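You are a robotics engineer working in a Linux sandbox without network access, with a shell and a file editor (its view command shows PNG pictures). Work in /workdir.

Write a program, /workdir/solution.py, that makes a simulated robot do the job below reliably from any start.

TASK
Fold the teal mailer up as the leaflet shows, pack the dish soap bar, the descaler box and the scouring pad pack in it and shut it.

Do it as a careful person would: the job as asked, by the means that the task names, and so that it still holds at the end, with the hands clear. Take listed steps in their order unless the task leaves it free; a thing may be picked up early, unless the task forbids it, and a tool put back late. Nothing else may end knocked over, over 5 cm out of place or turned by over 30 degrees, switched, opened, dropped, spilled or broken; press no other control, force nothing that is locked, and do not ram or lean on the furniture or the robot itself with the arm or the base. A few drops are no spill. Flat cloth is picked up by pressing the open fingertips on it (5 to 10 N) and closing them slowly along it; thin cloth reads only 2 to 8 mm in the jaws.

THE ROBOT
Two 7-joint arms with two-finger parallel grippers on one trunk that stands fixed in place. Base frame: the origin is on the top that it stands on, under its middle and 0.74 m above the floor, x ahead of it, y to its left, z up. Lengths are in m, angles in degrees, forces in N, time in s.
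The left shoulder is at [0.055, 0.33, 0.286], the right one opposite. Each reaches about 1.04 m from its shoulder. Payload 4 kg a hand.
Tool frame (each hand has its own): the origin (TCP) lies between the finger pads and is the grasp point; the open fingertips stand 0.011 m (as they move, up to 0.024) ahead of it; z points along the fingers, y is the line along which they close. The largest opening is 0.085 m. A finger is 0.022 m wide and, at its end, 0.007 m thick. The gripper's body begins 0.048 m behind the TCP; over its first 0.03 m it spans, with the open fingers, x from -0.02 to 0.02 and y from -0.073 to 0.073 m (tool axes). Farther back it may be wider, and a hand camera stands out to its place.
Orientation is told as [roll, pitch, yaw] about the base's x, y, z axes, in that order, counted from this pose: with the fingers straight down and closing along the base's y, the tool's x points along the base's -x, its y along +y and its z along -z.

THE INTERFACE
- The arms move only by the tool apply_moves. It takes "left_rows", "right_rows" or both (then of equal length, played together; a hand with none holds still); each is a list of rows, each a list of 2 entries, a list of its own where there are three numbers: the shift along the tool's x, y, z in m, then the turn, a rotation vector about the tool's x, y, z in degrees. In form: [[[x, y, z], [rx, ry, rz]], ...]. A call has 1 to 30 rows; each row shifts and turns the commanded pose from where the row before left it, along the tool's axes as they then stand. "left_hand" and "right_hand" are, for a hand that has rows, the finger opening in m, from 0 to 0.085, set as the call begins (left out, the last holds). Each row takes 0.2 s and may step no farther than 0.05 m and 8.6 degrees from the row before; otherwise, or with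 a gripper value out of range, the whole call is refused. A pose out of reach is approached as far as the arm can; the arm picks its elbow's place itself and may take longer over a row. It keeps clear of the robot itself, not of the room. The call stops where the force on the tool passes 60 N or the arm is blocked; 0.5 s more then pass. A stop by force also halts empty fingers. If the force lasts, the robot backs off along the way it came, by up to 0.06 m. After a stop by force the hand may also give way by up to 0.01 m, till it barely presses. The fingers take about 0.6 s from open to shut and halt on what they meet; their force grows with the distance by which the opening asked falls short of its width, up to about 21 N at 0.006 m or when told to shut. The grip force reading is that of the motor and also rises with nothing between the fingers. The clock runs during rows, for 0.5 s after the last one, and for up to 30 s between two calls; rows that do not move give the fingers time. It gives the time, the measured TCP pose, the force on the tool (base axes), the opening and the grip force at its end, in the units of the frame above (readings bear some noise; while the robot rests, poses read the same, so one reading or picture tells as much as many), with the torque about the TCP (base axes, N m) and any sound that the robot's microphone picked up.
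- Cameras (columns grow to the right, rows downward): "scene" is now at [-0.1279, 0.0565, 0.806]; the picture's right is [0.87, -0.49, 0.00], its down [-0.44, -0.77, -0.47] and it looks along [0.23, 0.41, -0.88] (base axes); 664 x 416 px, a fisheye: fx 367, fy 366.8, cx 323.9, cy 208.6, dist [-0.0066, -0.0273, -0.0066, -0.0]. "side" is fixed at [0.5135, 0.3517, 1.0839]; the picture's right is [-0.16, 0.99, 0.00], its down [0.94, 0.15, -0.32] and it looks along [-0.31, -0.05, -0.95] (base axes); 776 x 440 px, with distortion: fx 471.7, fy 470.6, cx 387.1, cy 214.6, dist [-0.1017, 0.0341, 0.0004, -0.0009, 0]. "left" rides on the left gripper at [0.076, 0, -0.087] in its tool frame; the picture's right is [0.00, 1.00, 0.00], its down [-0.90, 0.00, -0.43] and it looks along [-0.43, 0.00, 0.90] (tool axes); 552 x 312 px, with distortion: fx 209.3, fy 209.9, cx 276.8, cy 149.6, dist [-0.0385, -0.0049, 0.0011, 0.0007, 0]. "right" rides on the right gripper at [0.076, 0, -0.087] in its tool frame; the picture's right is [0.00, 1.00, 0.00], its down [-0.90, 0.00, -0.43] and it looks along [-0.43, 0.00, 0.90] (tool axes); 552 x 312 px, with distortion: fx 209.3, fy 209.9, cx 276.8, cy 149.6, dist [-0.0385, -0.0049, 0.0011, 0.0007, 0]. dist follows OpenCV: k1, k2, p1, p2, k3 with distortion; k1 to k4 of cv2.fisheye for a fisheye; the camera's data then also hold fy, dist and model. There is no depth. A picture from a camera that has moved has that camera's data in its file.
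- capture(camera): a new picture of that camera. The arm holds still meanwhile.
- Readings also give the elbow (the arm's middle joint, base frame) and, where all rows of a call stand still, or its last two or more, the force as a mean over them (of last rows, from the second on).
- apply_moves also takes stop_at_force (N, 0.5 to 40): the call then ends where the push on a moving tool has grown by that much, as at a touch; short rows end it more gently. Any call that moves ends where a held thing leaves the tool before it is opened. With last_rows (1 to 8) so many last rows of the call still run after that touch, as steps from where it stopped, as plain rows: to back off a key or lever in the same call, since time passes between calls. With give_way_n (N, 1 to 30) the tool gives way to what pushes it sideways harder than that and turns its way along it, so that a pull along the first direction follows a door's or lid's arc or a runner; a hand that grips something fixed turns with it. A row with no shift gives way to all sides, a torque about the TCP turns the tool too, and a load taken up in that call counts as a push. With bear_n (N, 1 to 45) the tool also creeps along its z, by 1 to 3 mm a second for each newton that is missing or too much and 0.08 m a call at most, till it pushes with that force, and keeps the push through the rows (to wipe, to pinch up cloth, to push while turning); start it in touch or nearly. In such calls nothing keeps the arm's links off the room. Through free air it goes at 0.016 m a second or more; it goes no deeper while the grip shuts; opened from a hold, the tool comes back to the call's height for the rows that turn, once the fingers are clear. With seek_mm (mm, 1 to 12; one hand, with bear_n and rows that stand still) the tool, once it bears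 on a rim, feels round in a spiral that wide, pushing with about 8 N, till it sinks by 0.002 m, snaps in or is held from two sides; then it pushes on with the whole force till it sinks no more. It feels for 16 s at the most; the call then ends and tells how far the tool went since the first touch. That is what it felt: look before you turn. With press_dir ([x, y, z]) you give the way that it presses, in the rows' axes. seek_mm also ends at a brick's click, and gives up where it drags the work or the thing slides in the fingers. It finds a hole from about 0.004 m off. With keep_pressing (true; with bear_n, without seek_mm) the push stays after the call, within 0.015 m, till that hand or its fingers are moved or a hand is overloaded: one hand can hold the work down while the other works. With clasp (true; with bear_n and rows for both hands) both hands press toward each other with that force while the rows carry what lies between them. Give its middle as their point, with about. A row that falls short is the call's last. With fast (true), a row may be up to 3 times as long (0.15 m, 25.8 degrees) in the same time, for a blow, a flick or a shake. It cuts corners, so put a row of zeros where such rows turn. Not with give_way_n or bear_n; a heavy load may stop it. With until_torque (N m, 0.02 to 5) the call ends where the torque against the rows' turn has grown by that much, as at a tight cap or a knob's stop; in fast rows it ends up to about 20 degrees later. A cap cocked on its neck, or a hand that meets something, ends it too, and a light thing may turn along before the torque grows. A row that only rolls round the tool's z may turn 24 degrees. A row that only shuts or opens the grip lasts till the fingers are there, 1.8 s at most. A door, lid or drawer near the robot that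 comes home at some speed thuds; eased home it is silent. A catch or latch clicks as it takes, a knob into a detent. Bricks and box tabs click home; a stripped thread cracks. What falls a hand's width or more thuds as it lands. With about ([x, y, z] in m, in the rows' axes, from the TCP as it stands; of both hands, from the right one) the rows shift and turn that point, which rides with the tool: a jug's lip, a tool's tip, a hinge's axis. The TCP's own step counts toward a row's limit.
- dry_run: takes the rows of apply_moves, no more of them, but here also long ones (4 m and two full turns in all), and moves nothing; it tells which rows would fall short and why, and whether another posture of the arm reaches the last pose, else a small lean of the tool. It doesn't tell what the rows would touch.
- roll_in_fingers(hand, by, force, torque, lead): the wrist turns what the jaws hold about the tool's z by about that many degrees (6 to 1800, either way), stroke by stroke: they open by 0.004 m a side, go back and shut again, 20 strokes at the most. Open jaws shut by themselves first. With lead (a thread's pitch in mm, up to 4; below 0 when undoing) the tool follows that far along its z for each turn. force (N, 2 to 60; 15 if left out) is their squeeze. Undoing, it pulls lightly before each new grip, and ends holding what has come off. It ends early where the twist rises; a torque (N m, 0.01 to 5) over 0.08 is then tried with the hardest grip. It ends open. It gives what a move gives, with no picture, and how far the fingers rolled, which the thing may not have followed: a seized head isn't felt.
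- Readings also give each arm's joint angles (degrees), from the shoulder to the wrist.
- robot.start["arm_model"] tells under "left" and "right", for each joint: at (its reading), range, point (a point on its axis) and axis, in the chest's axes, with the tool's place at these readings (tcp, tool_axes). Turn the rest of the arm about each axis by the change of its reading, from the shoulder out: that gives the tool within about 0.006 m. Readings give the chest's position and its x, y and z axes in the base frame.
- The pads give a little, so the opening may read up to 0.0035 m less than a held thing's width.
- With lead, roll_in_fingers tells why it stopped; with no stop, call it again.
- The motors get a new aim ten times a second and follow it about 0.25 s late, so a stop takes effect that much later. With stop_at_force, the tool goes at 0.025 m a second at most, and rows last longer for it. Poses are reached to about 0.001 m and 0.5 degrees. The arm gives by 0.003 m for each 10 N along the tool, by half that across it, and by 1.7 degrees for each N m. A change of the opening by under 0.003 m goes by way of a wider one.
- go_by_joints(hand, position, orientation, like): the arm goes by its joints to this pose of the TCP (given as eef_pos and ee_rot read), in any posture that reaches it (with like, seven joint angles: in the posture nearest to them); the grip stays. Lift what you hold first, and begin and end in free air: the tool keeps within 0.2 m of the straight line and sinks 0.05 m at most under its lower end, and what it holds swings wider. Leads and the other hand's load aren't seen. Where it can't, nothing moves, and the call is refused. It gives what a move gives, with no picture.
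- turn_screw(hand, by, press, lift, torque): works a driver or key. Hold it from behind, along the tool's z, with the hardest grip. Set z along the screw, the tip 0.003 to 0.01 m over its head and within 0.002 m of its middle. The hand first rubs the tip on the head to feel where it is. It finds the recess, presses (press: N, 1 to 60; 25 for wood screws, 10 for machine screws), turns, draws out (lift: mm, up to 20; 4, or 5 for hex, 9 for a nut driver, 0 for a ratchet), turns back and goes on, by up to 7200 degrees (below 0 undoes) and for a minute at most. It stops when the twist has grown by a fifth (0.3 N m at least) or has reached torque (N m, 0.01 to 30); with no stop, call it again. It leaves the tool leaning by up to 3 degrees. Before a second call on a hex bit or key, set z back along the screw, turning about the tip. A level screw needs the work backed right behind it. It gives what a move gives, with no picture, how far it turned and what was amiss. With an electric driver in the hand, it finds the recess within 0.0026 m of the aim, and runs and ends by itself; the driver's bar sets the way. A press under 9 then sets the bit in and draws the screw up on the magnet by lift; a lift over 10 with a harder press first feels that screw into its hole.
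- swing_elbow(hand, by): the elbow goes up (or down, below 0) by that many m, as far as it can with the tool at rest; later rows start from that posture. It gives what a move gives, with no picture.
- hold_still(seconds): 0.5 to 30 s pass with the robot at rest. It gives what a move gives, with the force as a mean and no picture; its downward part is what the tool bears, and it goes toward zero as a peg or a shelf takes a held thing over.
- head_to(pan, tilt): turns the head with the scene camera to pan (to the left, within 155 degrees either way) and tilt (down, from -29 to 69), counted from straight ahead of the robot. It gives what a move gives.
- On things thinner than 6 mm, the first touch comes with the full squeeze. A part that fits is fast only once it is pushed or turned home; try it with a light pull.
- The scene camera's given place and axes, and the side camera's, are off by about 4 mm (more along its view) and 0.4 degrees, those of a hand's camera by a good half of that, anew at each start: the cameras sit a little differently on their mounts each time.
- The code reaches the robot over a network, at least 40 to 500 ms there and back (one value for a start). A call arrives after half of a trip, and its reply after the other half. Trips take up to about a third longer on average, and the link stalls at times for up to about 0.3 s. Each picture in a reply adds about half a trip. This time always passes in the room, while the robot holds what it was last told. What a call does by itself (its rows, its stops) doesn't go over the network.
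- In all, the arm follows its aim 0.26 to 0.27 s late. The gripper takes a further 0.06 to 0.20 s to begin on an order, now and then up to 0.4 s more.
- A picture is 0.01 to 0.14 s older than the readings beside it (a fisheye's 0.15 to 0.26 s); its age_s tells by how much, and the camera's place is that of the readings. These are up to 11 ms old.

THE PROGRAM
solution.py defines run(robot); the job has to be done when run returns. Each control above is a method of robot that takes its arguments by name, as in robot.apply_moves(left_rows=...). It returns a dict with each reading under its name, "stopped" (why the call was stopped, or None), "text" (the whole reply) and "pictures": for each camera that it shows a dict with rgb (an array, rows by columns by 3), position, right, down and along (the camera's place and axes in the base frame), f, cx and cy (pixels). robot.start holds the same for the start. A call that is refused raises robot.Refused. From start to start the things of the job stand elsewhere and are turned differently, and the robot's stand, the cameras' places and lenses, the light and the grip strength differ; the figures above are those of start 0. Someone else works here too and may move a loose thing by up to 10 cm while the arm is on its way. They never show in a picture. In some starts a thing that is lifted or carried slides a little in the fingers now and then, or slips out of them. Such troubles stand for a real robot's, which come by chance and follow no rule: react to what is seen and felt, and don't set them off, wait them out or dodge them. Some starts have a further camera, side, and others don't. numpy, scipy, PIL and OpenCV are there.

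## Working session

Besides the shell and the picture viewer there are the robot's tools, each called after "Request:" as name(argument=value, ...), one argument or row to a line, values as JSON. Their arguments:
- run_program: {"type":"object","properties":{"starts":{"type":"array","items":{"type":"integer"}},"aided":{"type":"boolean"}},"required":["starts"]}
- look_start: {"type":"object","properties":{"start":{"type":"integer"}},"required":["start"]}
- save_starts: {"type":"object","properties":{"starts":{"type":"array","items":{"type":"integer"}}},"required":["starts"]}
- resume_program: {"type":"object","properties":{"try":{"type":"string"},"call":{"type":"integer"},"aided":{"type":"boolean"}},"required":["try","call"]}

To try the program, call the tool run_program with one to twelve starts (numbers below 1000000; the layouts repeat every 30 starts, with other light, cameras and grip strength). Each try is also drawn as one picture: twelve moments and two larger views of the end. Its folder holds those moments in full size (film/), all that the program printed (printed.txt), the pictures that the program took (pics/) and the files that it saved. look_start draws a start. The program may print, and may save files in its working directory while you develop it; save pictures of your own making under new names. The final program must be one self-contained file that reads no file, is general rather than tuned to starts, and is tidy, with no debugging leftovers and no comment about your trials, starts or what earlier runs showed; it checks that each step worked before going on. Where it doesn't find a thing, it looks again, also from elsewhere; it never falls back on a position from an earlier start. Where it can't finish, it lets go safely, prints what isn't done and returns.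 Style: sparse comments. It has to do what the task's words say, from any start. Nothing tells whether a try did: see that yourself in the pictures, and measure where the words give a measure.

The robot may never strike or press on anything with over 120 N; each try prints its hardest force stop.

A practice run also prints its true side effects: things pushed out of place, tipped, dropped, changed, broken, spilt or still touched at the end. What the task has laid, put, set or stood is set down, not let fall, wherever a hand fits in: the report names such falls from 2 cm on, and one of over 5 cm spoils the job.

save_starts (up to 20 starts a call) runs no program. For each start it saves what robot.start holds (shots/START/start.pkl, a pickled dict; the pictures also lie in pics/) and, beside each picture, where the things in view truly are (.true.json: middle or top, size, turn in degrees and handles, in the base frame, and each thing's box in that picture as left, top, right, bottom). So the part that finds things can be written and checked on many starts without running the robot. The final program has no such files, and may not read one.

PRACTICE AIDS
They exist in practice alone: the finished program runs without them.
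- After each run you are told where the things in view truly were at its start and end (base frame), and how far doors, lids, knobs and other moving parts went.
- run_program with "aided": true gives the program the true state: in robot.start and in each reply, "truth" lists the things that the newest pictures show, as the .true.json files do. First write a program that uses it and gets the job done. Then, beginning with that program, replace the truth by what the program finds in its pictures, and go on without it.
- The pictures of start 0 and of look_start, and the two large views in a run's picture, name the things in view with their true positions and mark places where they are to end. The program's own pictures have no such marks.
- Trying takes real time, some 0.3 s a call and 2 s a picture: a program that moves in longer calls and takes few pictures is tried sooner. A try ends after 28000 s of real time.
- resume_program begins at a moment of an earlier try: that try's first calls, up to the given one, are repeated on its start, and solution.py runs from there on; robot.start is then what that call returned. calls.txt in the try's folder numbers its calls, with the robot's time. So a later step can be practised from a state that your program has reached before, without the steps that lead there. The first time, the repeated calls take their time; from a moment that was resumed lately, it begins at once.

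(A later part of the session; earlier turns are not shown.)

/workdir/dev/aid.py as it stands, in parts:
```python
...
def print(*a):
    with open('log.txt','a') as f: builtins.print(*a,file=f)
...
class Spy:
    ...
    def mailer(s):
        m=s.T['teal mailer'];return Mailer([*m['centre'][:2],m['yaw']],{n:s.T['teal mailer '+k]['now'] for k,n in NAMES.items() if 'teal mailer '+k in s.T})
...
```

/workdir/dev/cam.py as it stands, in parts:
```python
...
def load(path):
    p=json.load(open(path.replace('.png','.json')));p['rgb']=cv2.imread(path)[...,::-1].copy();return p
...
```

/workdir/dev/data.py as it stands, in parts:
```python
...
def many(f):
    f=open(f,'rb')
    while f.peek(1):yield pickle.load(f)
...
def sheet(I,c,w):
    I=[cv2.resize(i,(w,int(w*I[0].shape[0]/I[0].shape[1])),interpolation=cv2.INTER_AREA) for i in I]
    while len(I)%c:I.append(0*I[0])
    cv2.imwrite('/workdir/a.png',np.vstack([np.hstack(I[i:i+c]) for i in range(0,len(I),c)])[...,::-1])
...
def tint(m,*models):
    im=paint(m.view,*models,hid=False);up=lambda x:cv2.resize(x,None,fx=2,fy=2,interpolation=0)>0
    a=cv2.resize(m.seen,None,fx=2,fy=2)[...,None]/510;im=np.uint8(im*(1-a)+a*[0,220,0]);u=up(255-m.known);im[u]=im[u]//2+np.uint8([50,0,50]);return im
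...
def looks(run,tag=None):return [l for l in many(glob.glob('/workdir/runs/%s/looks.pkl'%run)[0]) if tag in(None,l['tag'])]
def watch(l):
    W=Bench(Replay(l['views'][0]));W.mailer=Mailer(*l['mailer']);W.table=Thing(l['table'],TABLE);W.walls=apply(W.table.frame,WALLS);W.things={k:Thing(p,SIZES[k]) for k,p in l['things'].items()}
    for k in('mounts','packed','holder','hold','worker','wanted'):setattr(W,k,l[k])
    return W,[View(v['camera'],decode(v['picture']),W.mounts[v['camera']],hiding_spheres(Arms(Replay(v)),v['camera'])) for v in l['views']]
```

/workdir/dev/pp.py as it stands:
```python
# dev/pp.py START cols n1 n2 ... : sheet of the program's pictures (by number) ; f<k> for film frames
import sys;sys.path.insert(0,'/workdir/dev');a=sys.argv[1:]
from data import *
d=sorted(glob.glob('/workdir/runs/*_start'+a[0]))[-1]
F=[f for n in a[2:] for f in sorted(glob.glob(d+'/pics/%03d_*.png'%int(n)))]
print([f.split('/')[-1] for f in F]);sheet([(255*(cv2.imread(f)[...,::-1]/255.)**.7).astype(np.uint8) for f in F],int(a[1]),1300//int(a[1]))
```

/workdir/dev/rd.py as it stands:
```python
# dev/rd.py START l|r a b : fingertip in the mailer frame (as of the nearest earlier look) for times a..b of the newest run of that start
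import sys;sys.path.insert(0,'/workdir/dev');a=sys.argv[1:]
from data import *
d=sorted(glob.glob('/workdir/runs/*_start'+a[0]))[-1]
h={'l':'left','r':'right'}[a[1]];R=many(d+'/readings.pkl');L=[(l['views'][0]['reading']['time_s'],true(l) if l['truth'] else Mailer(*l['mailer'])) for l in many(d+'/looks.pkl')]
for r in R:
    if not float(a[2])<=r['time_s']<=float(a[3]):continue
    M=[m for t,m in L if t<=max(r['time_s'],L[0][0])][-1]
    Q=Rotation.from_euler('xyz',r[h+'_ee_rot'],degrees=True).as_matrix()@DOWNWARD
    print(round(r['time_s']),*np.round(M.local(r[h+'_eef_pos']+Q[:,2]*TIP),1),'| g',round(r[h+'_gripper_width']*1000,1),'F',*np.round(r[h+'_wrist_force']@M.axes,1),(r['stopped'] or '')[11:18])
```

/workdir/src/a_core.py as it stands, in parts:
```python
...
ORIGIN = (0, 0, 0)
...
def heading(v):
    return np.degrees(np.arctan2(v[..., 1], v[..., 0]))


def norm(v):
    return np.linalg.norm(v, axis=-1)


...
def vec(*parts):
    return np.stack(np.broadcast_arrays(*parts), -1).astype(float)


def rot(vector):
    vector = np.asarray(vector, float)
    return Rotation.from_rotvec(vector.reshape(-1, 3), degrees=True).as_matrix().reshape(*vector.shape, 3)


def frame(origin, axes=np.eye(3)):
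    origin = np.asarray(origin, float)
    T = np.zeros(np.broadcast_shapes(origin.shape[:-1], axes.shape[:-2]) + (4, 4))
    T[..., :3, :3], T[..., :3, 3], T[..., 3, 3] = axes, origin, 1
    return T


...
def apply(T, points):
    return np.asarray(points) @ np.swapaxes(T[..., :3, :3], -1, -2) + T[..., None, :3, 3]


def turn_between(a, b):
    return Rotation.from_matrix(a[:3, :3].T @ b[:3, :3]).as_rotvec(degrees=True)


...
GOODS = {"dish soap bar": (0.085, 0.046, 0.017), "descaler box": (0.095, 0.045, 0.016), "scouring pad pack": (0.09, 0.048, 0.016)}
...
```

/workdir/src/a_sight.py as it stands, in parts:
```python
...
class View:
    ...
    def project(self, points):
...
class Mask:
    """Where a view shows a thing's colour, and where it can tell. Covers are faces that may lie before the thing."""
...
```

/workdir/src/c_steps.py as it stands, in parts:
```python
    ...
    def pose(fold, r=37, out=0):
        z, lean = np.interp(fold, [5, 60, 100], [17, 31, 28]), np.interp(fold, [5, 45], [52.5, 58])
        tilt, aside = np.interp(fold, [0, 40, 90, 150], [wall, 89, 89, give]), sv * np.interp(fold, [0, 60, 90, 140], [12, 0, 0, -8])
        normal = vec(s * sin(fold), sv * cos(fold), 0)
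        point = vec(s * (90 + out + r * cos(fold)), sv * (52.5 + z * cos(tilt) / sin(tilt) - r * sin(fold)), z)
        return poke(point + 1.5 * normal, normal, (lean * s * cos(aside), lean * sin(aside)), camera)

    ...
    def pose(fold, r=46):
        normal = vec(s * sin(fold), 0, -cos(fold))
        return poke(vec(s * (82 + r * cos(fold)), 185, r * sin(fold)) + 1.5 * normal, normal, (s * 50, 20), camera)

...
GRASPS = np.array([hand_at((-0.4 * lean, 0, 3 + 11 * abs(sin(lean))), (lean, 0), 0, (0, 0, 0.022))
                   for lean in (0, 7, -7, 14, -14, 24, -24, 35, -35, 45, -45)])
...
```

```bash
cd /workdir && cat src/a_sight.py
```

```text
# ---------------------------------------------------------------- seeing

HUES = {"mailer": (176, 16, 0.6), "scouring pad pack": (208, 15, 0.35), "descaler box": (138, 20, 0.35)}
CAMERAS = {"scene": (4, 4, 7, 3.2, 3.2, 3.2), "left": (2.3, 2.3, 3.5, 1.8, 1.8, 1.8), "right": (2.3, 2.3, 3.5, 1.8, 1.8, 1.8)}
LENS = np.array([0.076, 0, -0.087])
SIZES = GOODS | {"nut": (0.026, 0.026, 0.025)}
POSTS = np.array([[0, 0, 0], [0.06, 0.33, 0], [0.06, -0.33, 0]])
TABLE, FREE_DEPTH = (0.7, 1.2, 0), 0.485
LEAFLET = rim([(-0.135, -0.7, 0), (-0.135, 0.7, 0), (-0.36, 0.7, 0.4), (-0.36, -0.7, 0.4)])[None]
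WALLS = np.array([(x, np.interp(z, [0.1, 0.25], [0.62, 0.585]), z) for x in np.arange(-0.32, 0.78, 0.03) for z in np.arange(0, 0.8, 0.03)]
                 + [(-0.135 - 0.3 * z, y, z) for y in np.arange(-0.6, 0.61, 0.02) for z in np.arange(0, 0.4, 0.04)]
                 + [(x, -0.595, 0) for x in np.arange(-0.32, 0.43, 0.02)])
WEIGHT, PITCH = 1.6, 0.004
GROUND = vec(*np.meshgrid(np.arange(-0.7, 1, PITCH), np.arange(-1, 1, PITCH)), 0)


def morph(image, operation, size):
    return cv2.morphologyEx(np.float32(image), operation, np.ones((int(size) | 1,) * 2)).astype(image.dtype)


def hiding_spheres(arms, camera, hands=HANDS):
    """Spheres that hold every part of the robot which may get between a camera and the table."""
    spheres = [np.linspace((0, 0, 0.04, 0.055), (0.045, 0, 0.08, 0.038), 2), np.linspace((-0.02, 0, 0.08, 0.028), (-0.135, 0, 0.62, 0.022), 20)]
    for hand in hands:
        arm, half = arms.spheres(hand), arms.opening(hand) / 2
        finger = np.vstack([np.linspace((0, half + 0.004, 0.014, 0.014), (0, half + 0.008, -0.014, 0.016), 3),
                            np.linspace((0, half + 0.018, -0.028, 0.021), (0, 0.045, -0.06, 0.028), 3)])
        spheres += [vec(*apply(arms.pose(hand), finger[:, :3] * [1, s, 1]).T, finger[:, 3]) for s in (1, -1)]
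        spheres += [arm[[2, 3, 6]] if hand == camera else arm[2:] + [0, 0, 0, 0.01], arm[-5] + [0, 0, 0, 0.03],
                    np.linspace(arm[-1], (*SHOULDER[hand], 0.055), 5), np.linspace((*SHOULDER[hand], 0.055), (*SHOULDER[hand][:2], 0.02, 0.05), 7)]
    return np.vstack(spheres)


class View:
    """A picture, with its camera and the pixels that the robot may hide."""

    def __init__(self, camera, picture, mount, spheres):
        self.camera, self.picture, self.shape = camera, picture, picture["rgb"].shape[:2]
        self.given = frame(picture["position"], np.transpose([picture[axis] for axis in ("right", "down", "along")]))
        self.pose = self.given @ mount
        self.light = cv2.split(np.log(cv2.GaussianBlur(np.float32(picture["rgb"]), (0, 0), 0.7) + 4))
        self.hidden = self.discs(spheres) > 0

    @property
    def eye(self):
        return self.pose[:3, 3]

    def discs(self, spheres):
        towards = spheres[:, :3] - self.eye
        across = unit(np.cross(towards, self.pose[:3, 0] + 0.01))
        turn = np.arange(0, 360, 30)[:, None, None]
        discs = spheres[:, :3] + spheres[:, 3:] * (across * cos(turn) + np.cross(unit(towards), across) * sin(turn))
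        return self.draw(discs.swapaxes(0, 1)[towards @ self.pose[:3, 2] > 0])

    def project(self, points):
        picture, inside = self.picture, (points - self.pose[:3, 3]) @ self.pose[:3, :3]
        k, way = picture["dist"], unit(inside[..., :2])
        angle = np.minimum(np.arctan2(norm(inside[..., :2]), inside[..., 2]), 1.35)[..., None]
        if picture["model"] == "fisheye":
            spot = way * angle * np.polyval([*k[::-1], 1], angle ** 2)
        else:
            square = np.minimum(np.tan(angle), 1.6) ** 2
            spot = way * np.tan(angle) * np.polyval([k[1], k[0], 1], square)
            spot += square * (2 * way * (way @ [k[3], k[2]])[..., None] + [k[3], k[2]])
        return spot * [picture["f"], picture["fy"]] + [picture["cx"], picture["cy"]]

    def draw(self, faces):
        return filled(self.project(faces), self.shape)

    def likeness(self, name, table, scale):
        """From 0 to 1, how far each pixel has a thing's colour; scale is the size of a pixel there in mm."""
        red, green, blue = self.light
        if name in HUES:
            middle, spread, least = HUES[name]
            off, vivid = np.abs(wrap(heading(vec(red - green, blue - green)) - middle)), np.hypot(red - green, blue - green)
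            core = morph((off < spread) & (vivid > least), cv2.MORPH_OPEN, 1 if name == "mailer" else 3)
            return morph(morph(core, cv2.MORPH_DILATE, 5) & (off < 2.5 * spread) & (vivid > least / 2), cv2.MORPH_CLOSE, 9 / scale)
        warmth, top = red - blue, self.draw(table.faces(self.eye)) > 0
        usual = np.median(np.r_[warmth[top & ~self.hidden & (warmth > 0.15)], 0.5])
        wood = warmth > usual - 0.22
        if name == "table":
            return warmth > (usual + np.median(warmth[~top & ~self.hidden & (np.abs(warmth) < usual - 0.15)])) / 2
        if name == "nut":
            return morph((morph(green, cv2.MORPH_BLACKHAT, 70 / scale) > 0.55) & ~wood & (red - green > -0.45), cv2.MORPH_DILATE, 5)
        white = morph(np.minimum(red, blue), cv2.MORPH_CLOSE, 7 / scale)
        ground, reach = np.float32(wood & top & ~self.hidden | (red - green < -0.7)), (int(110 / scale) + 1,) * 2
        around = cv2.blur(np.maximum(white, blue - 0.6) * ground, reach) / (cv2.blur(ground, reach) + 1e-4)
        bright = np.interp(white - np.maximum(around, morph(white, cv2.MORPH_OPEN, 85 / scale)), [0.15, 0.65], [0, 1])
        return bright * morph(np.interp(usual - warmth, [0.03, 0.15], [0, 1]) * (red - green > -0.2), cv2.MORPH_CLOSE, 9 / scale)


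def filled(polygons, shape):
    image = np.zeros(shape, np.uint8)
    for polygon in np.round(16 * polygons).astype(np.int32):
        cv2.fillPoly(image, [polygon], 255, shift=4)
    return image


class Mask:
    """Where a view shows a thing's colour, and where it can tell. Covers are faces that may lie before the thing."""

    def __init__(self, view, name, near, table, covers=()):
        self.view, self.scale = view, 1000 * norm(near - view.eye) / view.picture["f"]
        seen = view.likeness(name, table, self.scale)
        blind = view.hidden | (np.max(view.light, 0) < 2.6) & (name != "nut")
        covered = view.draw(np.reshape(covers, (-1, 24, 3))) > 0
        trusted = (seen > 0.5) & (~blind | (name == "mailer")) & (name != "nut")
        self.known = ~view.draw(apply(table.frame, LEAFLET)) * (~blind & ~covered | trusted)
        self.seen = np.uint8(self.known * seen)

    def without(self, pixels):
        self.known &= ~cv2.dilate(pixels, np.ones((5, 5)))
        self.seen &= self.known
        return self

    def cells(self, image, size):
        step = max(round(size / self.scale), 2)
        coarse = cv2.resize(image, None, fx=1 / step, fy=1 / step, interpolation=cv2.INTER_AREA)
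        return cv2.GaussianBlur(np.float32(coarse) / 255, (3, 3), 0).ravel()

    def surplus(self, model, size):
        """By cells of this size (mm), how much more the model covers than the colour does."""
        faces = model.faces(self.view.eye)
        drawn = self.view.draw(faces) & self.known
        if isinstance(model, Thing):  # its sides may be too dark to show the colour
            drawn &= self.view.draw(faces[:1]) | np.maximum(self.seen, 130)
        return self.cells(cv2.subtract(drawn, self.seen, dtype=cv2.CV_16S), size)

    def from_above(self, height):
        votes = np.float32(self.seen) / 127.5 - np.float32(self.known) / 255
        return cv2.remap(votes, np.float32(self.view.project(GROUND + height * UP)), None, cv2.INTER_LINEAR)


def settle(surplus, x, slack, sizes):
    """Gauss-Newton, from coarse cells to fine ones, on numbers (mm, degrees) that stray from zero by about their slack."""
    for i, size in enumerate(sizes):
        step, left = 0.17 * size * (-1) ** i, surplus(x, size)
        slopes = np.array([surplus(x + step * way, size) - left for way in np.eye(len(x))]) / step
        weighted = slopes * WEIGHT * size / (1 + (left / 0.3) ** 2)
        change = np.linalg.solve(weighted @ slopes.T + np.diag(slack ** -2), weighted @ left + x / slack ** 2)
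        x = x - change / max(np.abs(change).max() / size, 1)
    return WEIGHT * size * (surplus(x, size) ** 2).sum() + ((x / slack) ** 2).sum(), x


def fit_mailer(mailer, masks):
    names = [name for name, (_, slack) in mailer.expected.items() if slack]
    angles, slack = np.reshape([mailer.expected[name] for name in names], (-1, 2)).T

    def varied(x):
        return Mailer(mailer.place + x[:3] / [1000, 1000, 2], mailer.folds | dict(zip(names, angles + x[3:])), mailer.expected)

    def surplus(x, size):
        model = varied(x)
        return np.concatenate([mask.surplus(model, size) for mask in masks])

    cost, x = settle(surplus, np.r_[0, 0, 0, [mailer.folds[name] for name in names] - angles], np.r_[30.0, 30, 30, slack], (40, 40, 24, 24, 14, 8, 8, 6, 6))
    return cost, varied(x)


def fit_thing(thing, masks, sizes=(12, 8, 8, 5, 5, 4, 4), lever=1):
    def varied(x):
        return thing.moved(thing.place + x / [1000, 1000, lever])

    return varied(settle(lambda x, size: np.concatenate([mask.surplus(varied(x), size) for mask in masks]), np.zeros(3), np.full(3, 20.0), sizes)[1])


def fit_mounts(mailer, masks):
    """How each camera sits on its mount, from several views of the flat blank."""
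    def mounts(x):
        return {camera: frame(off[:3] / 1000, rot(off[3:] / 8)) for camera, off in zip(CAMERAS, x[3:].reshape(-1, 6))}

    def surplus(x, size):
        model, mounted = mailer.moved(mailer.place + x[:3] / [1000, 1000, 2]), mounts(x)
        for mask in masks:
            mask.view.pose = mask.view.given @ mounted[mask.view.camera]
        return np.concatenate([mask.surplus(model, size) for mask in masks])

    return mounts(settle(surplus, np.zeros(21), np.hstack([30.0, 30, 30, *CAMERAS.values()]), (20, 12, 8, 8, 6, 6, 5, 5))[1])


def locate(model, masks, height, turns, allowed=True):
    """Tries a model all over the table. Tells how much of it shows at the best place, and the model there."""
    votes, eye = np.clip(sum(mask.from_above(height) for mask in masks), -1, 1), masks[0].view.eye
    found = []
    for turn in turns:
        faces = model.moved((*model.place[:2], turn)).faces(eye) - eye
        shadow = ((eye + faces * (height - eye[2]) / faces[..., 2:]) - model.place)[..., :2] / PITCH
        half = int(np.abs(shadow).max()) + 6
        inside = np.float32(filled(shadow + half, (2 * half + 1,) * 2) > 0)
        around = cv2.dilate(inside, np.ones((9, 9))) - cv2.dilate(inside, np.ones((3, 3)))
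        score = cv2.filter2D(votes, -1, inside, borderType=0) - cv2.filter2D(votes.clip(0), -1, around, borderType=0)
        cell = np.unravel_index(np.where(allowed, score, -np.inf).argmax(), score.shape)
        found.append((score[cell] / inside.sum(), (*GROUND[cell][:2], turn)))
    share, place = max(found)
    return share, model.moved(place)


def mismatch(model, masks):
    """The share of the model's and the colour's pixels in which they disagree."""
    drawn = [mask.view.draw(model.faces(mask.view.eye)) & mask.known for mask in masks]
    both, either = (sum(np.count_nonzero(join(image, mask.seen)) for image, mask in zip(drawn, masks)) for join in (np.minimum, np.maximum))
    return 1 - both / max(either, 1)


def evidence(thing, masks):
    """How much of a thing's top has its colour, less how much has another, summed over the views."""
    tops = [mask.view.draw(thing.faces(None)[:1]) > 0 for mask in masks]
    return sum((2.0 * mask.seen[top] - mask.known[top]).sum() / (255 * max(top.sum(), 30)) for top, mask in zip(tops, masks))


class Watch:
    """Keeps track of what lies where."""

    def __init__(self, robot):
        self.robot, self.arms, self.mounts = robot, Arms(robot), dict.fromkeys(CAMERAS, np.eye(4))
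        self.table, self.walls = Thing((-0.2, 0, 0), TABLE), np.zeros((0, 3))
        self.mailer, self.things, self.packed = Mailer(ORIGIN), {}, []

    def view(self, camera):
        picture = self.robot.capture(camera=camera)["pictures"][camera]
        return View(camera, picture, self.mounts[camera], hiding_spheres(self.arms, camera))

    def views_of(self, points):
        """Pictures from the head, and from each hand that faces these points."""
        def faces_them(hand):
            x, y, z = (apply(np.linalg.inv(self.arms.pose(hand)), points) - LENS).T
            return np.mean((np.abs(y) < 1.2 * z) & (-z < x) & (x < 0.18 * z)) > 0.3

        return [self.view(camera) for camera in ("scene", *filter(faces_them, HANDS))]

    def beyond(self, points):
        return (points - self.table.place)[..., :2] @ self.table.frame[:2, 0] - TABLE[0] / 2

    def on_table(self, points):
        aside = np.abs((points - self.table.place)[..., :2] @ self.table.frame[:2, 1])
        return np.min([-self.beyond(points), self.beyond(points) + FREE_DEPTH, TABLE[1] / 2 - 0.005 - aside], 0)

    def find_table(self):
        def masks():
            teal, wood = (Mask(view, name, ORIGIN, self.table) for name in ("mailer", "table"))
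            return [wood.without(teal.seen)]

        view = self.view("scene")
        share, table = locate(self.table, masks(), 0, range(-75, 76, 5))
        if share < 0.15:
            raise Trouble("the table is not in sight")
        self.table = table
        self.table = fit_thing(table, masks(), (40, 40, 20, 20, 10, 10), 8)
        self.walls = apply(self.table.frame, WALLS)

    def stack(self, *more):
        """The packed goods as one block."""
        return Thing(self.mailer.place, (0.048, 0.095, 0.003 + sum(GOODS[name][2] for name in (*self.packed, *more))))

    def mailer_masks(self, views, carried=()):
        covers = [thing.faces(None) for thing in (*self.things.values(), *carried, *[self.stack()][:len(self.packed)])]
        return [Mask(view, "mailer", self.mailer.at(0, 40, 30), self.table, covers) for view in views]

    def see(self, outcomes=(), views=None, carried=()):
        """Finds the mailer, in its expected shape unless one of these outcomes fits clearly better."""
        masks = self.mailer_masks(views or self.views_of(self.mailer.cloud(above=-1)), carried)
        expected = {name: self.mailer.folds[name] for folds in outcomes for name in folds}
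        guesses = [self.mailer.bent(folds, 12) for folds in [expected] + [folds for folds in outcomes if folds != expected]]

        def best(mailers):
            fits = [fit_mailer(mailer, masks) for mailer in mailers]
            return min([(0.92 * fits[0][0] - 30, fits[0][1])] + fits[1:], key=lambda fit: fit[0])[1]

        mailer = best(guesses)
        if mismatch(mailer, masks) > 0.12:
            mailer = best([mailer, best([locate(guess, masks[:1], 0.003, range(0, 360, 10))[1] for guess in guesses])])
        if mismatch(mailer, masks) > 0.3:
            raise Trouble("the mailer is not in sight")
        self.mailer = mailer.bent({name: mailer.folds[name] for name in expected}, 5)

    def thing_masks(self, name, near, views):
        raised = [[face for face in self.mailer.faces(view.eye) if face[:, 2].max() > 0.015] for view in views]
        return [Mask(view, name, near, self.table, covers) for view, covers in zip(views, raised)]

    def find(self, name, views):
        """Looks for a thing where it was, and if it has gone, all over the table. Tells whether its place is known."""
        last = self.things.pop(name, None)
        masks = self.thing_masks(name, (last or self.mailer).frame[:3, 3], views)
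        if last:
            found = fit_thing(last, masks)
            shows = evidence(found, masks) >= 0.3
            if norm((found.frame - last.frame)[:3, 3]) < 0.015 if shows else evidence(last, masks) > -0.4:
                self.things[name] = found if shows else last
                return True
        masks = [mask.without(~mask.view.draw(self.table.faces(None)) | np.uint8(255 * mask.view.hidden)) for mask in masks]
        free = (self.on_table(GROUND) > 0.01) & (norm(GROUND[..., None, :] - POSTS).min(-1) > 0.045)
        found = fit_thing(locate(Thing(self.table.place, SIZES[name]), masks, 0.012, range(0, 180, 15), free)[1], masks)
        if evidence(found, masks) > 0.4 and max(evidence(found, [mask]) for mask in masks) > 0.33:
            self.things[name] = found
        return name in self.things

    def see_held(self, hand, name, hold):
        """How a good sits in the fingers, as the hand's pose in its frame."""
        def good(hold):
            thing = Thing(ORIGIN, GOODS[name])
            thing.frame = self.arms.pose(hand) @ np.linalg.inv(hold)
            return thing

        mask = Mask(self.view(hand), name, self.arms.pose(hand)[:3, 3], self.table)
        hold = min(frame(vec(np.arange(-0.02, 0.02, 0.0005), 0, 0)) @ hold, key=lambda slid: norm(mask.surplus(good(slid), 1)))
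        return hold, good(hold)
```

```bash
cd /workdir && ls runs/079_start128/pics | awk -F_ '$1>=785 && $1<=845' | grep png | tr '\n' ' '; ls runs/079_start146/pics | awk -F_ '$1>=750 && $1<=815' | grep png | tr '\n' ' '; python dev/rd.py 146 r 1495 1530 | cut -c1-170
```

```text
786_scene.png 787_left.png 788_right.png 800_scene.png 801_right.png 812_scene.png 813_left.png 814_right.png 824_scene.png 825_left.png 832_left.png 833_scene.png 834_left.png 835_right.png 756_right.png 757_scene.png 758_left.png 759_right.png 770_scene.png 771_right.png 776_scene.png 777_right.png 785_scene.png 786_left.png 787_right.png 793_scene.png 794_right.png 801_right.png 802_scene.png 803_left.png 804_right.png 1495 164.7 562.3 93.4 | g 0.0 F 0.1 0.1 -0.2 
1498 177.7 618.9 78.9 | g 66.3 F 0.4 0.6 -0.5 
1500 161.8 634.9 32.1 | g 66.3 F -0.2 0.3 -0.7 
1503 155.5 642.8 5.7 | g 66.3 F -0.2 0.3 0.4 
1505 155.5 643.0 5.9 | g 47.4 F -0.4 0.3 0.2 
1506 155.6 643.5 18.1 | g 47.4 F -0.5 -0.2 -0.4 
1513 115.7 243.5 61.5 | g 47.4 F -0.5 -1.1 -0.1 
1518 -0.5 11.4 111.1 | g 47.4 F -0.7 -0.0 0.3 
1522 -1.4 -3.1 90.9 | g 47.4 F 0.4 0.0 -0.3 
1524 -1.6 -2.6 79.6 | g 47.4 F -1.2 -0.4 1.7 row 5 (
1525 -1.7 -4.9 91.2 | g 47.4 F -0.5 0.1 -0.3 
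1527 -1.1 -6.1 79.6 | g 47.4 F -0.0 0.6 0.3 row 5 (
1528 -1.6 0.9 90.5 | g 47.4 F 1.3 -1.2 -0.8 
```

```bash
cd /workdir && export OMP_NUM_THREADS=1 && python dev/pp.py 128 3 824 825 832 833 835 && cp a.png b.png && python dev/pp.py 146 3 793 794 801 802 803 && python -c "
import cv2,numpy as np
a,b=cv2.imread('b.png'),cv2.imread('a.png');cv2.imwrite('a.png',np.vstack([a,b]))"
```

```text
['824_scene.png', '825_left.png', '832_left.png', '833_scene.png', '835_right.png']
['793_scene.png', '794_right.png', '801_right.png', '802_scene.png', '803_left.png']
```

View /workdir/a.png

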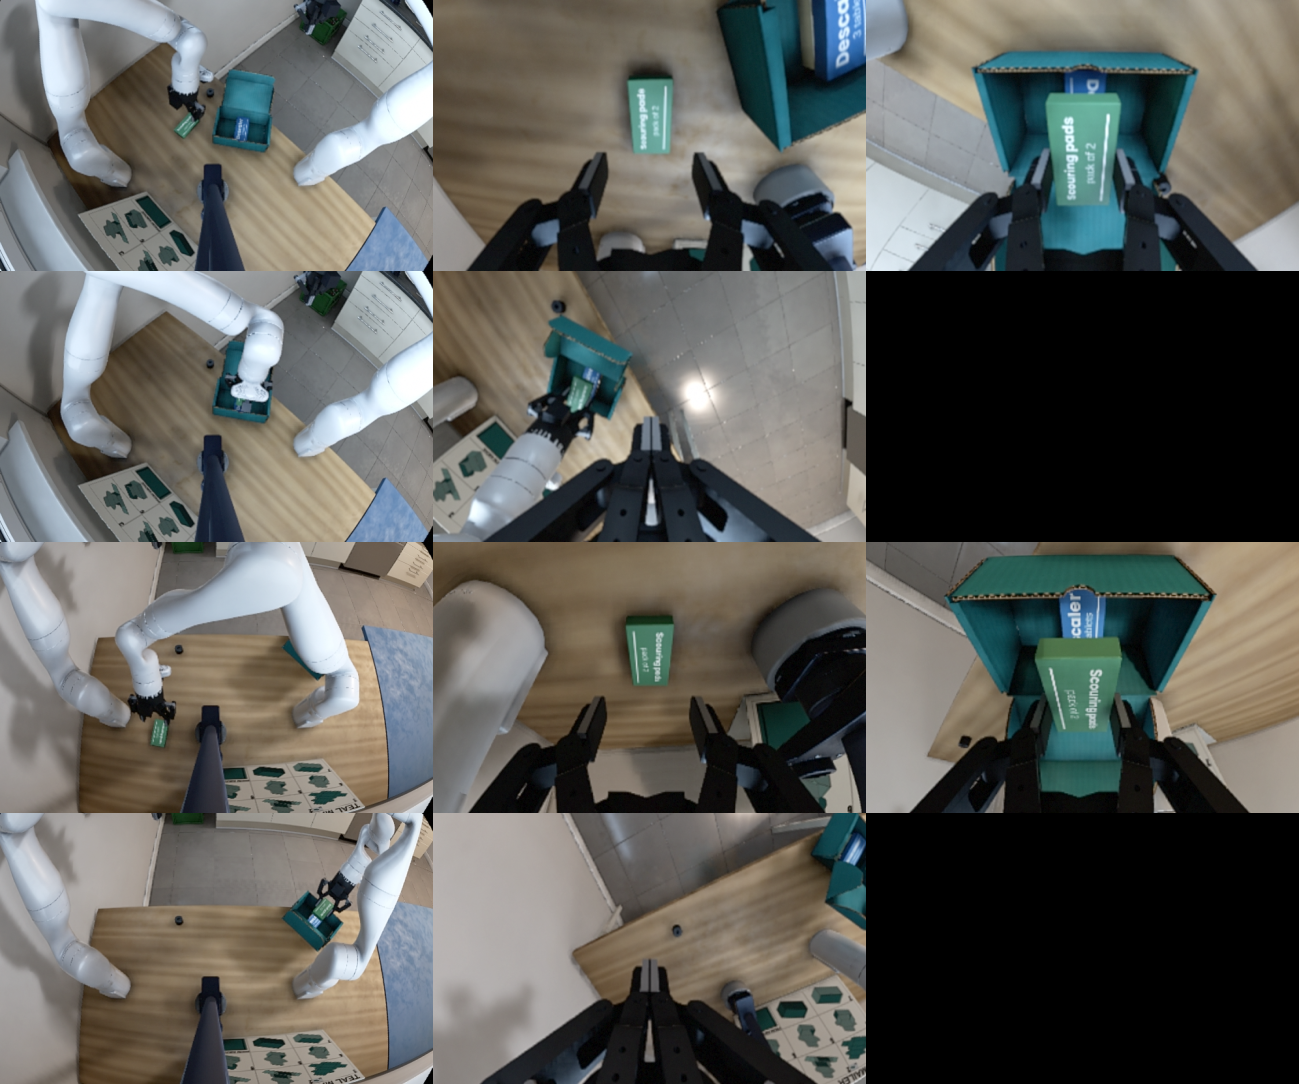

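```bash
cd /workdir && for d in runs/07[1349]_start*; do echo -n "${d#runs/}: "; grep '^held' $d/log.txt | sed 's/held //' | tr -s ' ' | tr '\n' '|'; echo; done; cat dev/data.py
```

```text
071_start100: 0.0 [0.9 0.3 8.2]|-0.5 [-0. -0.3 8.7]|0.5 [ 0.6 -0.3 6.9]|
071_start102: 
071_start104: 2.0 [ 2.9 -0.5 8.9]|-1.0 [1.7 0.2 8. ]|-0.5 [-0.7 -0. 7.8]|
071_start92: 
071_start96: 2.0 [2.6 0.2 8.3]|2.0 [ 3.2 -0.1 5.9]|-0.5 [2.7 0.3 7.2]|
071_start97: 
073_start102: -4.5 [-0. -0.1 5.4]|-1.0 [ 1.5 -0.1 8. ]|-2.5 [0.5 0.1 5.4]|
073_start105: -12.0 [-5.3 0. -2.9]|-0.5 [-0.5 -0.4 8. ]|-1.5 [ 0.9 -0. 8. ]|
073_start106: -0.5 [ 0.4 -0.2 8.6]|-0.5 [0.2 0.2 8.6]|-1.0 [-0.9 -0. 7.7]|
073_start107: -2.5 [1.4 0.7 7.3]|-1.0 [-0.8 -0. 8.6]|-0.5 [ 1.3 -0.7 7.4]|
073_start108: 0.0 [ 0.6 -0.3 8.7]|-1.0 [-0.9 0. 7.4]|-0.5 [-0.6 -0.4 7.8]|
073_start113: -2.5 [-0.2 -0. 7.6]|-0.5 [ 0.3 -0.1 8.5]|0.5 [0.7 0.1 8.6]|
073_start114: 
073_start117: -4.0 [-2.8 0.5 6.3]|0.0 [-0.7 0.5 7.5]|0.5 [-0.4 0.2 7.8]|
073_start118: 0.0 [2.4 0.4 8.5]|-1.5 [-1.5 0.3 7.2]|-1.5 [2.2 0.8 7.4]|
073_start92: -3.5 [ 1.5 -0.6 7.8]|-1.5 [-0.8 -0.6 6.6]|0.0 [ 1.1 -0.7 8.7]|
073_start97: 0.0 [0.8 0.2 5. ]|-0.5 [0.2 0.3 9.1]|-0.5 [ 0. -0.2 8. ]|
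073_start98: 0.0 [ 0.2 -0.4 8.2]|-3.5 [-0.2 -0. 8.3]|1.5 [-0.9 -0.2 7.4]|
074_start114: 
074_start120: 1.5 [1.9 0.1 4.7]|-0.5 [-0.1 -0. 8.7]|0.0 [ 1.3 -0.4 8.2]|
074_start121: -1.5 [ 1.2 -0.2 9.5]|0.5 [-0.2 0.5 8.1]|-1.5 [-1.6 0.3 7.4]|
074_start123: 0.0 [2.6 0.3 7.8]|-1.0 [-0.6 0.4 7.9]|1.5 [ 1. -0.5 7.7]|
074_start124: 0.5 [ 0.9 -0.2 9.2]|-1.5 [-1.2 0.1 8.8]|-0.5 [ 0.4 -0.5 7.6]|
074_start125: 1.0 [-0.5 -0.3 6.7]|-1.0 [-0.5 -0.2 8.8]|-0.5 [-0.7 -0.1 7.6]|
074_start129: 
074_start131: -1.5 [-0.4 -0.2 7.9]|-2.5 [-2.3 0.1 7.7]|0.0 [-1.1 0.4 8.3]|
074_start133: -1.0 [ 0.4 -0.7 8.6]|-2.0 [-1. 0.6 8.2]|-1.0 [0.8 0.7 7.5]|
074_start139: -1.0 [3. 0.5 8.2]|2.5 [2.4 0.1 8.4]|1.0 [ 3. -0. 6.6]|
074_start140: -0.5 [-0.2 0.3 7.8]|-1.0 [-0.4 0.6 7.6]|-2.5 [-0.4 0.2 7.3]|
074_start141: -1.0 [0.9 0. 7.8]|-1.0 [-0.4 -0.2 7.7]|0.0 [ 0.4 -0.7 7.1]|
079_start114: 0.5 [1.2 0.1 9.3]|0.0 [-0.4 0.1 4.6]|0.0 [0.5 0.3 7.9]|
079_start121: 0.5 [ 1.9 -0.4 8.7]|0.0 [ 1.1 -0.2 8.8]|-1.5 [-0.5 -0.6 7.4]|
079_start128: -0.5 [0.9 0.1 8. ]|-3.5 [-1. 0. 8.7]|19.5 [19.4 -0.1 4.7]|19.5 [20.7 0. 9. ]|2.5 [2.5 0.1 9. ]|
079_start129: -3.5 [-0.5 -0.2 8.1]|-1.0 [-1.5 0.4 8.6]|-1.5 [-3.2 -0.6 6.7]|
079_start131: -1.0 [1.6 0.3 8.4]|-0.5 [-2. -0. 7.4]|-1.5 [-1. -0.7 7.9]|
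079_start133: -1.0 [-0. 0.1 7.9]|-0.5 [ 0.1 -0.3 7.6]|0.5 [ 0.7 -0.6 8. ]|
079_start136: -4.5 [-2. -0.4 9. ]|-2.5 [-0.2 -0.5 8.2]|1.0 [-1.2 0.4 6.5]|
079_start140: -3.0 [-1.2 0.2 8.1]|-1.0 [-0.1 -0.1 9.3]|-4.0 [-2.5 -0.3 7.7]|
079_start142: -1.5 [1.9 0. 7.2]|2.5 [0.8 0.3 7.7]|1.0 [ 1.5 -0.2 7.1]|
079_start145: -3.5 [1.2 0.4 8.8]|1.0 [-0.8 0.1 7. ]|2.0 [-0.1 0.1 6.9]|
079_start146: -1.0 [ 1.2 -0.4 9. ]|1.0 [ 1.6 -0.3 8.9]|14.0 [14.3 -0.3 8.6]|12.5 [12.3 0.4 7.7]|1.0 [2.1 0.9 7.9]|
079_start149: -0.5 [-0.6 -0.1 5.2]|-1.0 [-0.9 -0.2 8.1]|3.0 [0.7 0. 7.3]|
import sys,glob,pickle,cv2,numpy as np
def many(f):
    f=open(f,'rb')
    while f.peek(1):yield pickle.load(f)
def decode(p):
    p=dict(p);p['rgb']=cv2.imdecode(p['rgb'],1) if p['rgb'].ndim<3 else p['rgb'];return p
RUNS=sorted(glob.glob('/workdir/runs/06[126]_*/looks.pkl'))
def sheet(I,c,w):
    I=[cv2.resize(i,(w,int(w*I[0].shape[0]/I[0].shape[1])),interpolation=cv2.INTER_AREA) for i in I]
    while len(I)%c:I.append(0*I[0])
    cv2.imwrite('/workdir/a.png',np.vstack([np.hstack(I[i:i+c]) for i in range(0,len(I),c)])[...,::-1])
import types
G={};exec(compile(''.join(open(f).read() for f in sorted(glob.glob('/workdir/src/*.py'))),'src','exec'),G);globals().update({k:v for k,v in G.items() if k[:2]!='__'})
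np.set_printoptions(suppress=True,legacy='1.25',linewidth=170)
NAMES={'front wall':'front','back wall':'back','lid':'lid','tuck flap':'tuck'}
for s_,w_ in((1,'right'),(-1,'left')):
    for a_,b_ in(('front ear',)*2,('back ear',)*2,('lid wing','wing'),('outer wall','side'),('wall top','top'),('inner wall','inner')): NAMES[w_+' '+a_]=(b_,s_)
short=lambda n:n[:2] if isinstance(n,str) else ''.join(w[0] for w in n[0].split())+'+-'[n[1]<0]
def true(l):
    T=l['truth'];m=T['teal mailer'];return Mailer([*m['centre'][:2],m['yaw']],{n:T['teal mailer '+k]['now'] for k,n in NAMES.items() if 'teal mailer '+k in T})
def things(l):return {k.replace('union ',''):Thing([*t['centre'][:2],t.get('yaw',0)],t['size']) for k,t in l['truth'].items() if (k in GOODS or k=='union nut') and k not in l['packed']}
class Replay:
    class Refused(Exception):pass
    def __init__(s,l):s.l=l;s.start=l['reading']
    def capture(s,camera):return dict(s.start,pictures={camera:decode(s.l['pics'][camera])})
def views(l,M={}):
    A=Arms(Replay(l));return {c:View(c,decode(p),M.get(c,np.eye(4)),hiding_spheres(A,c)) for c,p in l['pics'].items()}
def paint(v,*things,hid=True):
    im=(255*(v.picture['rgb']/255.)**.6).astype(np.uint8);im=cv2.resize(im,None,fx=2,fy=2)
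    if hid:cv2.drawContours(im,[2*c for c in cv2.findContours(v.hidden.astype(np.uint8),1,1)[0]],-1,(255,0,255),1)
    for t,c in zip(things,[(255,255,0),(255,0,0)]+[(0,255,0)]*9):cv2.polylines(im,list(np.round(16*(2*v.project(t.faces(v.eye))+.5)).astype(np.int32)),True,c,1,16,4)
    return im
def table_of(l):
    n=things(l)['nut'].place[:2];d=unit([1,-1 if min(abs(n[0]-x) for x in(.31,.36,.41))>.002 else 0]);t=np.array([-d[1],d[0]])
    return Thing([*(n-d*.275-t*.235),heading(d)],TABLE)
def err(m,t):return np.r_[(m.place-t.place)[:2]@t.frame[:2,:2]*1e3,wrap(m.place[2]-t.place[2])]
def tint(m,*models):
    im=paint(m.view,*models,hid=False);up=lambda x:cv2.resize(x,None,fx=2,fy=2,interpolation=0)>0
    a=cv2.resize(m.seen,None,fx=2,fy=2)[...,None]/510;im=np.uint8(im*(1-a)+a*[0,220,0]);u=up(255-m.known);im[u]=im[u]//2+np.uint8([50,0,50]);return im
def cov(l):return np.vstack([t.faces(0) for t in things(l).values()])
def show_mount(M):return [np.r_[m[:3,3]*1e3,10*turn_between(np.eye(4),m)].round().astype(int) for m in M.values()]
def crop(im,v,p,r=60):
    x,y=(2*v.project(np.array(p,float))).round().astype(int).clip(0,[im.shape[1],im.shape[0]]);return np.pad(im,((r,r),(r,r),(0,0)))[y:y+2*r,x:x+2*r]
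def looks(run,tag=None):return [l for l in many(glob.glob('/workdir/runs/%s/looks.pkl'%run)[0]) if tag in(None,l['tag'])]
def watch(l):
    W=Bench(Replay(l['views'][0]));W.mailer=Mailer(*l['mailer']);W.table=Thing(l['table'],TABLE);W.walls=apply(W.table.frame,WALLS);W.things={k:Thing(p,SIZES[k]) for k,p in l['things'].items()}
    for k in('mounts','packed','holder','hold','worker','wanted'):setattr(W,k,l[k])
    return W,[View(v['camera'],decode(v['picture']),W.mounts[v['camera']],hiding_spheres(Arms(Replay(v)),v['camera'])) for v in l['views']]
```

```bash
cd /workdir && export OMP_NUM_THREADS=1 && cat > dev/hd.py <<'E'
# collects held-good looks into held.pkl
import sys;sys.path.insert(0,'/workdir/dev')
from data import *
out=[]
for d in sorted(glob.glob('/workdir/runs/07[1349]_start*')+glob.glob('/workdir/runs/08*_start*')):
    try:L=many(d+'/looks.pkl');next(many(d+'/looks.pkl'))
    except Exception:continue
    for l in L:
        if l['tag']=='see' and l['doing'].startswith('packing') and l['wanted'] not in l['things'] and l['wanted'] not in l['packed']:
            for v in l['views']:
                h=v['camera']
                if h!='scene' and .04<v['reading'][h+'_gripper_width']<.052 and v['reading'][h+'_grip_force']>5:out.append((d[14:],h,dict(l,views=[v])))
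pickle.dump(out,open('/workdir/held.pkl','wb'));print(len(out))
E
python dev/hd.py; cat > dev/t1.py <<'E'
import sys;sys.path.insert(0,'/workdir/dev')
from data import *
I=[]
for d,h,l in pickle.load(open('/workdir/held.pkl','rb')):
    name=l['wanted']
    if name[0]!='s' or d[-3:] not in('128','146','149'):continue
    W,(v,)=watch(l);m=Mask(v,name,W.arms.pose(h)[:3,3],W.table);t=l['truth'][name]
    r,g,b=v.light;c=v.project(np.array(t['centre'])).astype(int)
    P=[(c[1]+dy,c[0]+dx) for dy,dx in((-25,8),(-10,10),(10,10),(25,10),(55,0),(70,0))]
    print(d,[(int(heading(vec(r[p]-g[p],b[p]-g[p]))%360),round(float(np.hypot(r[p]-g[p],b[p]-g[p])),2)) for p in P])
    I.append(tint(m)[100:620,330:770])
sheet(I,4,320)
E
python dev/t1.py
```

```text
112
079_start128 [(190, 0.7), (181, 0.37), (184, 0.57), (174, 0.38), (183, 0.61), (170, 1.11)]
079_start128 [(190, 0.71), (179, 0.37), (184, 0.6), (173, 0.33), (183, 0.59), (170, 1.19)]
079_start128 [(193, 0.79), (182, 0.37), (186, 0.66), (180, 0.42), (191, 0.8), (171, 1.34)]
079_start146 [(203, 0.76), (201, 0.74), (202, 0.73), (199, 0.5), (175, 0.92), (175, 0.96)]
079_start146 [(202, 0.76), (201, 0.74), (201, 0.72), (200, 0.49), (176, 0.98), (175, 0.91)]
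079_start146 [(201, 0.72), (199, 0.67), (197, 0.62), (195, 0.5), (176, 0.98), (176, 0.94)]
079_start149 [(196, 0.69), (190, 0.45), (182, 0.52), (180, 0.28), (175, 1.1), (176, 1.22)]
```

View /workdir/a.png

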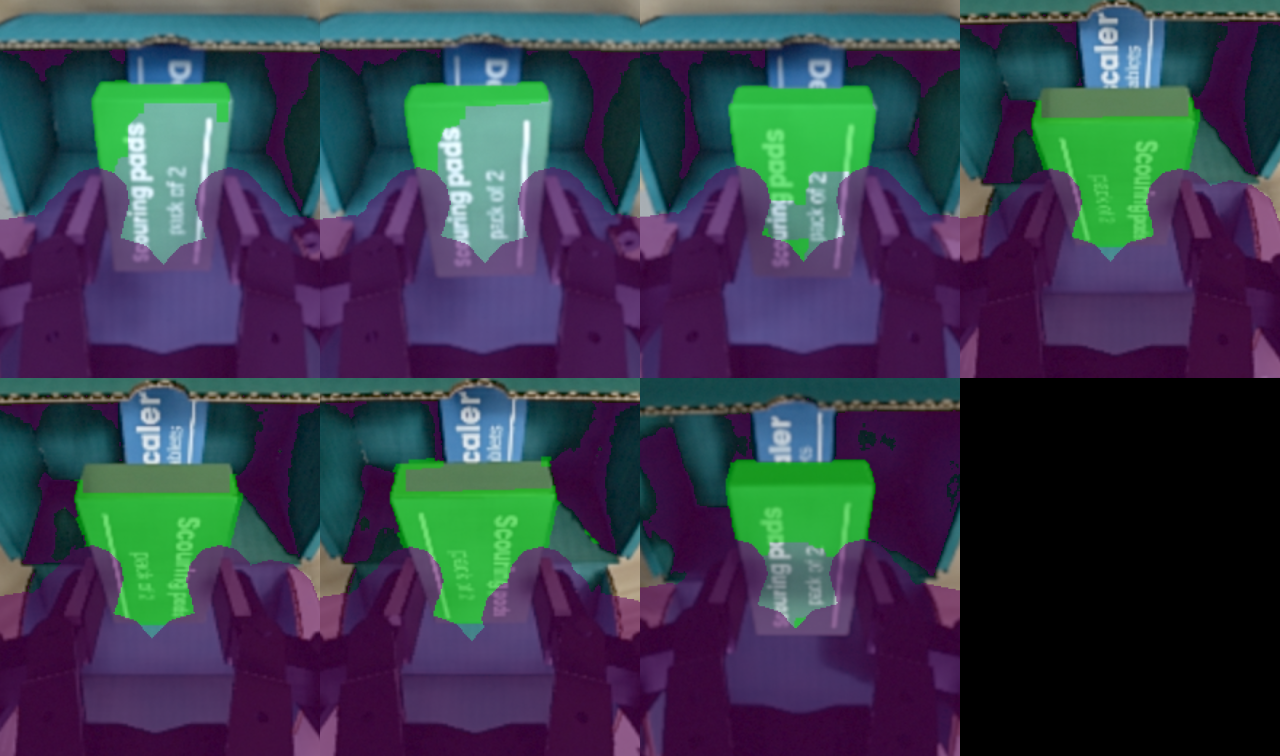

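```bash
cd /workdir && export OMP_NUM_THREADS=1 && grep -n "class Thing" -A32 src/a_core.py && grep -n "^def rim" -A6 src/a_core.py && cat > dev/t2.py <<'E'
import sys;sys.path.insert(0,'/workdir/dev')
from data import *
from scipy.ndimage import map_coordinates
D=[]
for d,h,l in pickle.load(open('/workdir/held.pkl','rb')):
    name=l['wanted'];W,(v,)=watch(l);t=l['truth'][name];P=W.arms.pose(h)
    # nominal hold: the grasp whose lean fits
    base=W.mailer.frame@frame(ORIGIN,rot([0,0,-90]))
    hold=min(GRASPS,key=lambda g:norm(turn_between(base@g,P)))
    F=P@np.linalg.inv(hold);c=apply(np.linalg.inv(F),[t['centre']])[0]*1e3
    D.append((d,name,v,F,c,t.get('tilt')))
pickle.dump([(d,n,v.light,v.project(apply(F@frame(vec(np.arange(-20,20.1,.5)/1e3,0,0)),np.array([[(x*GOODS[n][0]/2+e,y,z*GOODS[n][2]) for y in np.linspace(-.019,.019,15)] for x,z in((1,0),(1,1),(-1,1),(-1,0)) for e in(0,)]).reshape(-1,3))).reshape(81,4,15,2),c,tl,F[:3,0]@(v.eye-F[:3,3])) for d,n,v,F,c,tl in D],open('/workdir/held2.pkl','wb'))
print(np.round([c for *_,c,t in D],1).T, [t for *_,t in D])
E
python dev/t2.py; grep -n "^GOODS" src/a_core.py
```

```text
210:class Thing:
211-    """A block that lies on the table."""
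212-
213-    def __init__(self, place, size):
214-        self.place, self.size, self.frame = np.array(place, float), np.array(size, float), lying(place)
215-
216-    def moved(self, place):
217-        return Thing(place, self.size)
218-
219-    def faces(self, eye):
220-        return apply(self.frame, BLOCK * self.size)
221-
222-    def cloud(self):
223-        spots = vec(*np.meshgrid(np.linspace(-0.5, 0.5, 9), np.linspace(-0.5, 0.5, 5), [0.1, 1])).reshape(-1, 3)
224-        return apply(self.frame, spots * self.size)
225-
226-
227-# ---------------------------------------------------------------- the arms, as chains of spheres
228-
229-SHOULDER = {"left": np.array([0.06, 0.33, 0.286]), "right": np.array([0.06, -0.33, 0.286])}
230-UPPER_ARM, FOREARM, WRIST = 0.421, 0.314, 0.31
231-SENSE = {"left": np.ones(7), "right": np.array([-1, 1, -1, 1, -1, 1, -1])}
232-STOPS = np.array([165, 120, 165, 141, 165, 112, 165])
233-HAND = np.array([[0, 0, 0.014, 0.011], [0, 0, -0.008, 0.014], [0, 0.015, -0.035, 0.02], [0, -0.015, -0.035, 0.02],
234-                 [0, 0.045, -0.07, 0.026], [0, -0.045, -0.07, 0.026], [0, 0, -0.085, 0.04], [0.078, 0, -0.1, 0.034],
235-                 [0.05, 0, -0.18, 0.04]] + [[0, 0, -z, 0.047] for z in (0.12, 0.17, 0.22, 0.27, WRIST)])
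236-RADII = np.r_[HAND[:, 3], [0.05] * 9]
237-COLUMNS = {"left": (0.06, 0.33, 0, 0.27, 0.048), "right": (0.06, -0.33, 0, 0.27, 0.048),
238-           "foot": (0, 0, 0, 0.08, 0.05), "mast": (-0.02, 0, 0, 0.75, 0.04), "head": (0, 0, 0.82, 0.82, 0.13)}
239-
240-
241-def clearance(centres, spheres):
242-    """For each pose, the gap between the arm's spheres and other spheres."""
148:def rim(corners):
149-    points = np.vstack(np.linspace(corners, np.roll(corners, -1, 0), 24 // len(corners), False, axis=1))
150-    return points[np.arange(24).clip(0, len(points) - 1)]
151-
152-
153-PANELS = blank()
154-SPOTS = {name: scatter(panel[3]) for name, panel in PANELS.items()}
[[ 0.9  0.5  0.1  0.9  2.7  0.8  0.6  1.2  3.2  3.5  2.5  2.7  5.8 -0.2  2.4  0.9  0.7  0.1  3.7  0.2  1.8  0.6  0.1 -0.1  2.3  0.8  0.2  1.2 -0.7 -0.9  2.4  0.   3.7
   5.   0.7  1.1  1.1  1.6  0.5  0.2  2.3 -2.4  0.4  0.4  1.3  2.7 -0.7 -0.1  2.6  0.4 -0.5  0.4  0.3  0.9 -1.5  0.5 -0.2  1.1  0.2 -1.1  1.4  1.   1.8  4.  -0.1  2.
   1.3  0.6  2.1  1.9  0.6  0.4 -0.3 -0.7  0.3  1.4  1.1  1.   1.4  2.5  0.   1.2 -0.8  3.2 -0.5 -1.5  2.6 -1.5 -0.4  1.   0.5  1.   2.5  3.3 -2.2  2.8  0.9  1.5  3.4
  -1.7  0.5  4.7 -1.8 -2.1  2.2  0.6  1.  -0.2  1.1 -0.1  0.1 -2.3]
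 [ 0.3 -0.3 -0.3 -1.5  0.2  0.   0.2 -0.1  0.3  0.1 -0.1 -0.9 -0.1  0.6 -0.  -0.2  0.2 -0.  -0.2 -0.  -0.7 -0.3  0.  -0.4 -0.  -0.1  0.1  0.5  0.5  0.2  0.4  0.3  0.8
  -0.6 -0.6 -0.7 -0.8  0.5 -0.2 -0.4 -0.1 -0.2 -0.9 -0.  -0.4 -0.2  0.5  0.3  0.3  0.4 -0.5 -0.2  0.1 -0.5 -0.3 -0.2 -0.1 -0.2  0.1  0.4 -0.7  0.6  0.7  0.5  0.1 -0.
   0.4  0.6  0.2  0.  -0.2 -0.7  0.3 -0.8 -0.7 -0.4 -0.2 -0.6  0.1  0.  -1.   0.  -0.5  0.8  0.4  0.4  0.3 -0.  -0.2  0.1  0.7  0.6 -0.4 -0.4  0.4 -0.  -0.1 -0.3  0.
   0.3 -0.2  0.4  0.1  0.1 -0.4 -0.3  0.4  0.4  0.9 -0.1 -0.2  0. ]
 [ 8.2  8.7  6.9  9.9  8.   7.8  8.3  5.9  7.2  5.4  8.   5.4 -2.9  8.   8.   7.6  9.6  7.7  8.3  8.6  7.4  8.7  7.4  7.8  7.6  8.5  8.6  6.3  8.5  7.8  8.5  7.2  7.4
   7.8  7.6  7.7  5.   9.1  8.   8.2  8.3  7.4  4.7  8.7  8.2  9.5  8.1  7.4  8.8  7.9  7.7  9.2  8.8  7.6  6.7  8.8  8.6  7.9  8.7  8.3  8.6  9.2  6.5  8.2  8.4  6.6
   7.8  7.6  7.3  8.8  7.7  7.1  9.3  4.6  6.9  8.7  8.8  7.4  8.   8.7  4.7  9.   9.   9.1  7.6  6.7  8.4  8.4  7.9  7.9  7.6  8.  10.   9.2  6.5  8.1  9.3  7.7  7.2
   7.7  8.1  8.8  7.   6.9  8.   8.9  8.6  7.7  7.9  5.2  8.1  7.3]] [0, 0, 0, 0, 0, 0, 0, 4, 0, 6, 0, 4, 0, 0, 0, 0, 0, 0, 0, 0, 0, 0, 0, 0, 0, 0, 0, 3, 0, 0, 0, 0, 0, 0, 0, 0, 1, 0, 0, 0, 0, 0, 3, 0, 1, 0, 0, 0, 0, 0, 0, 0, 0, 0, 0, 0, 0, 0, 0, 0, 0, 0, 0, 0, 0, 0, 0, 0, 0, 0, 0, 0, 0, 1, 0, 0, 0, 0, 0, 0, 1, 0, 0, 0, 0, 0, 1, 0, 0, 0, 0, 0, 0, 0, 0, 0, 0, 0, 0, 0, 0, 0, 0, 0, 0, 0, 0, 0, 0, 1, 0, 0]
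204:GOODS = {"dish soap bar": (0.085, 0.046, 0.017), "descaler box": (0.095, 0.045, 0.016), "scouring pad pack": (0.09, 0.048, 0.016)}
```

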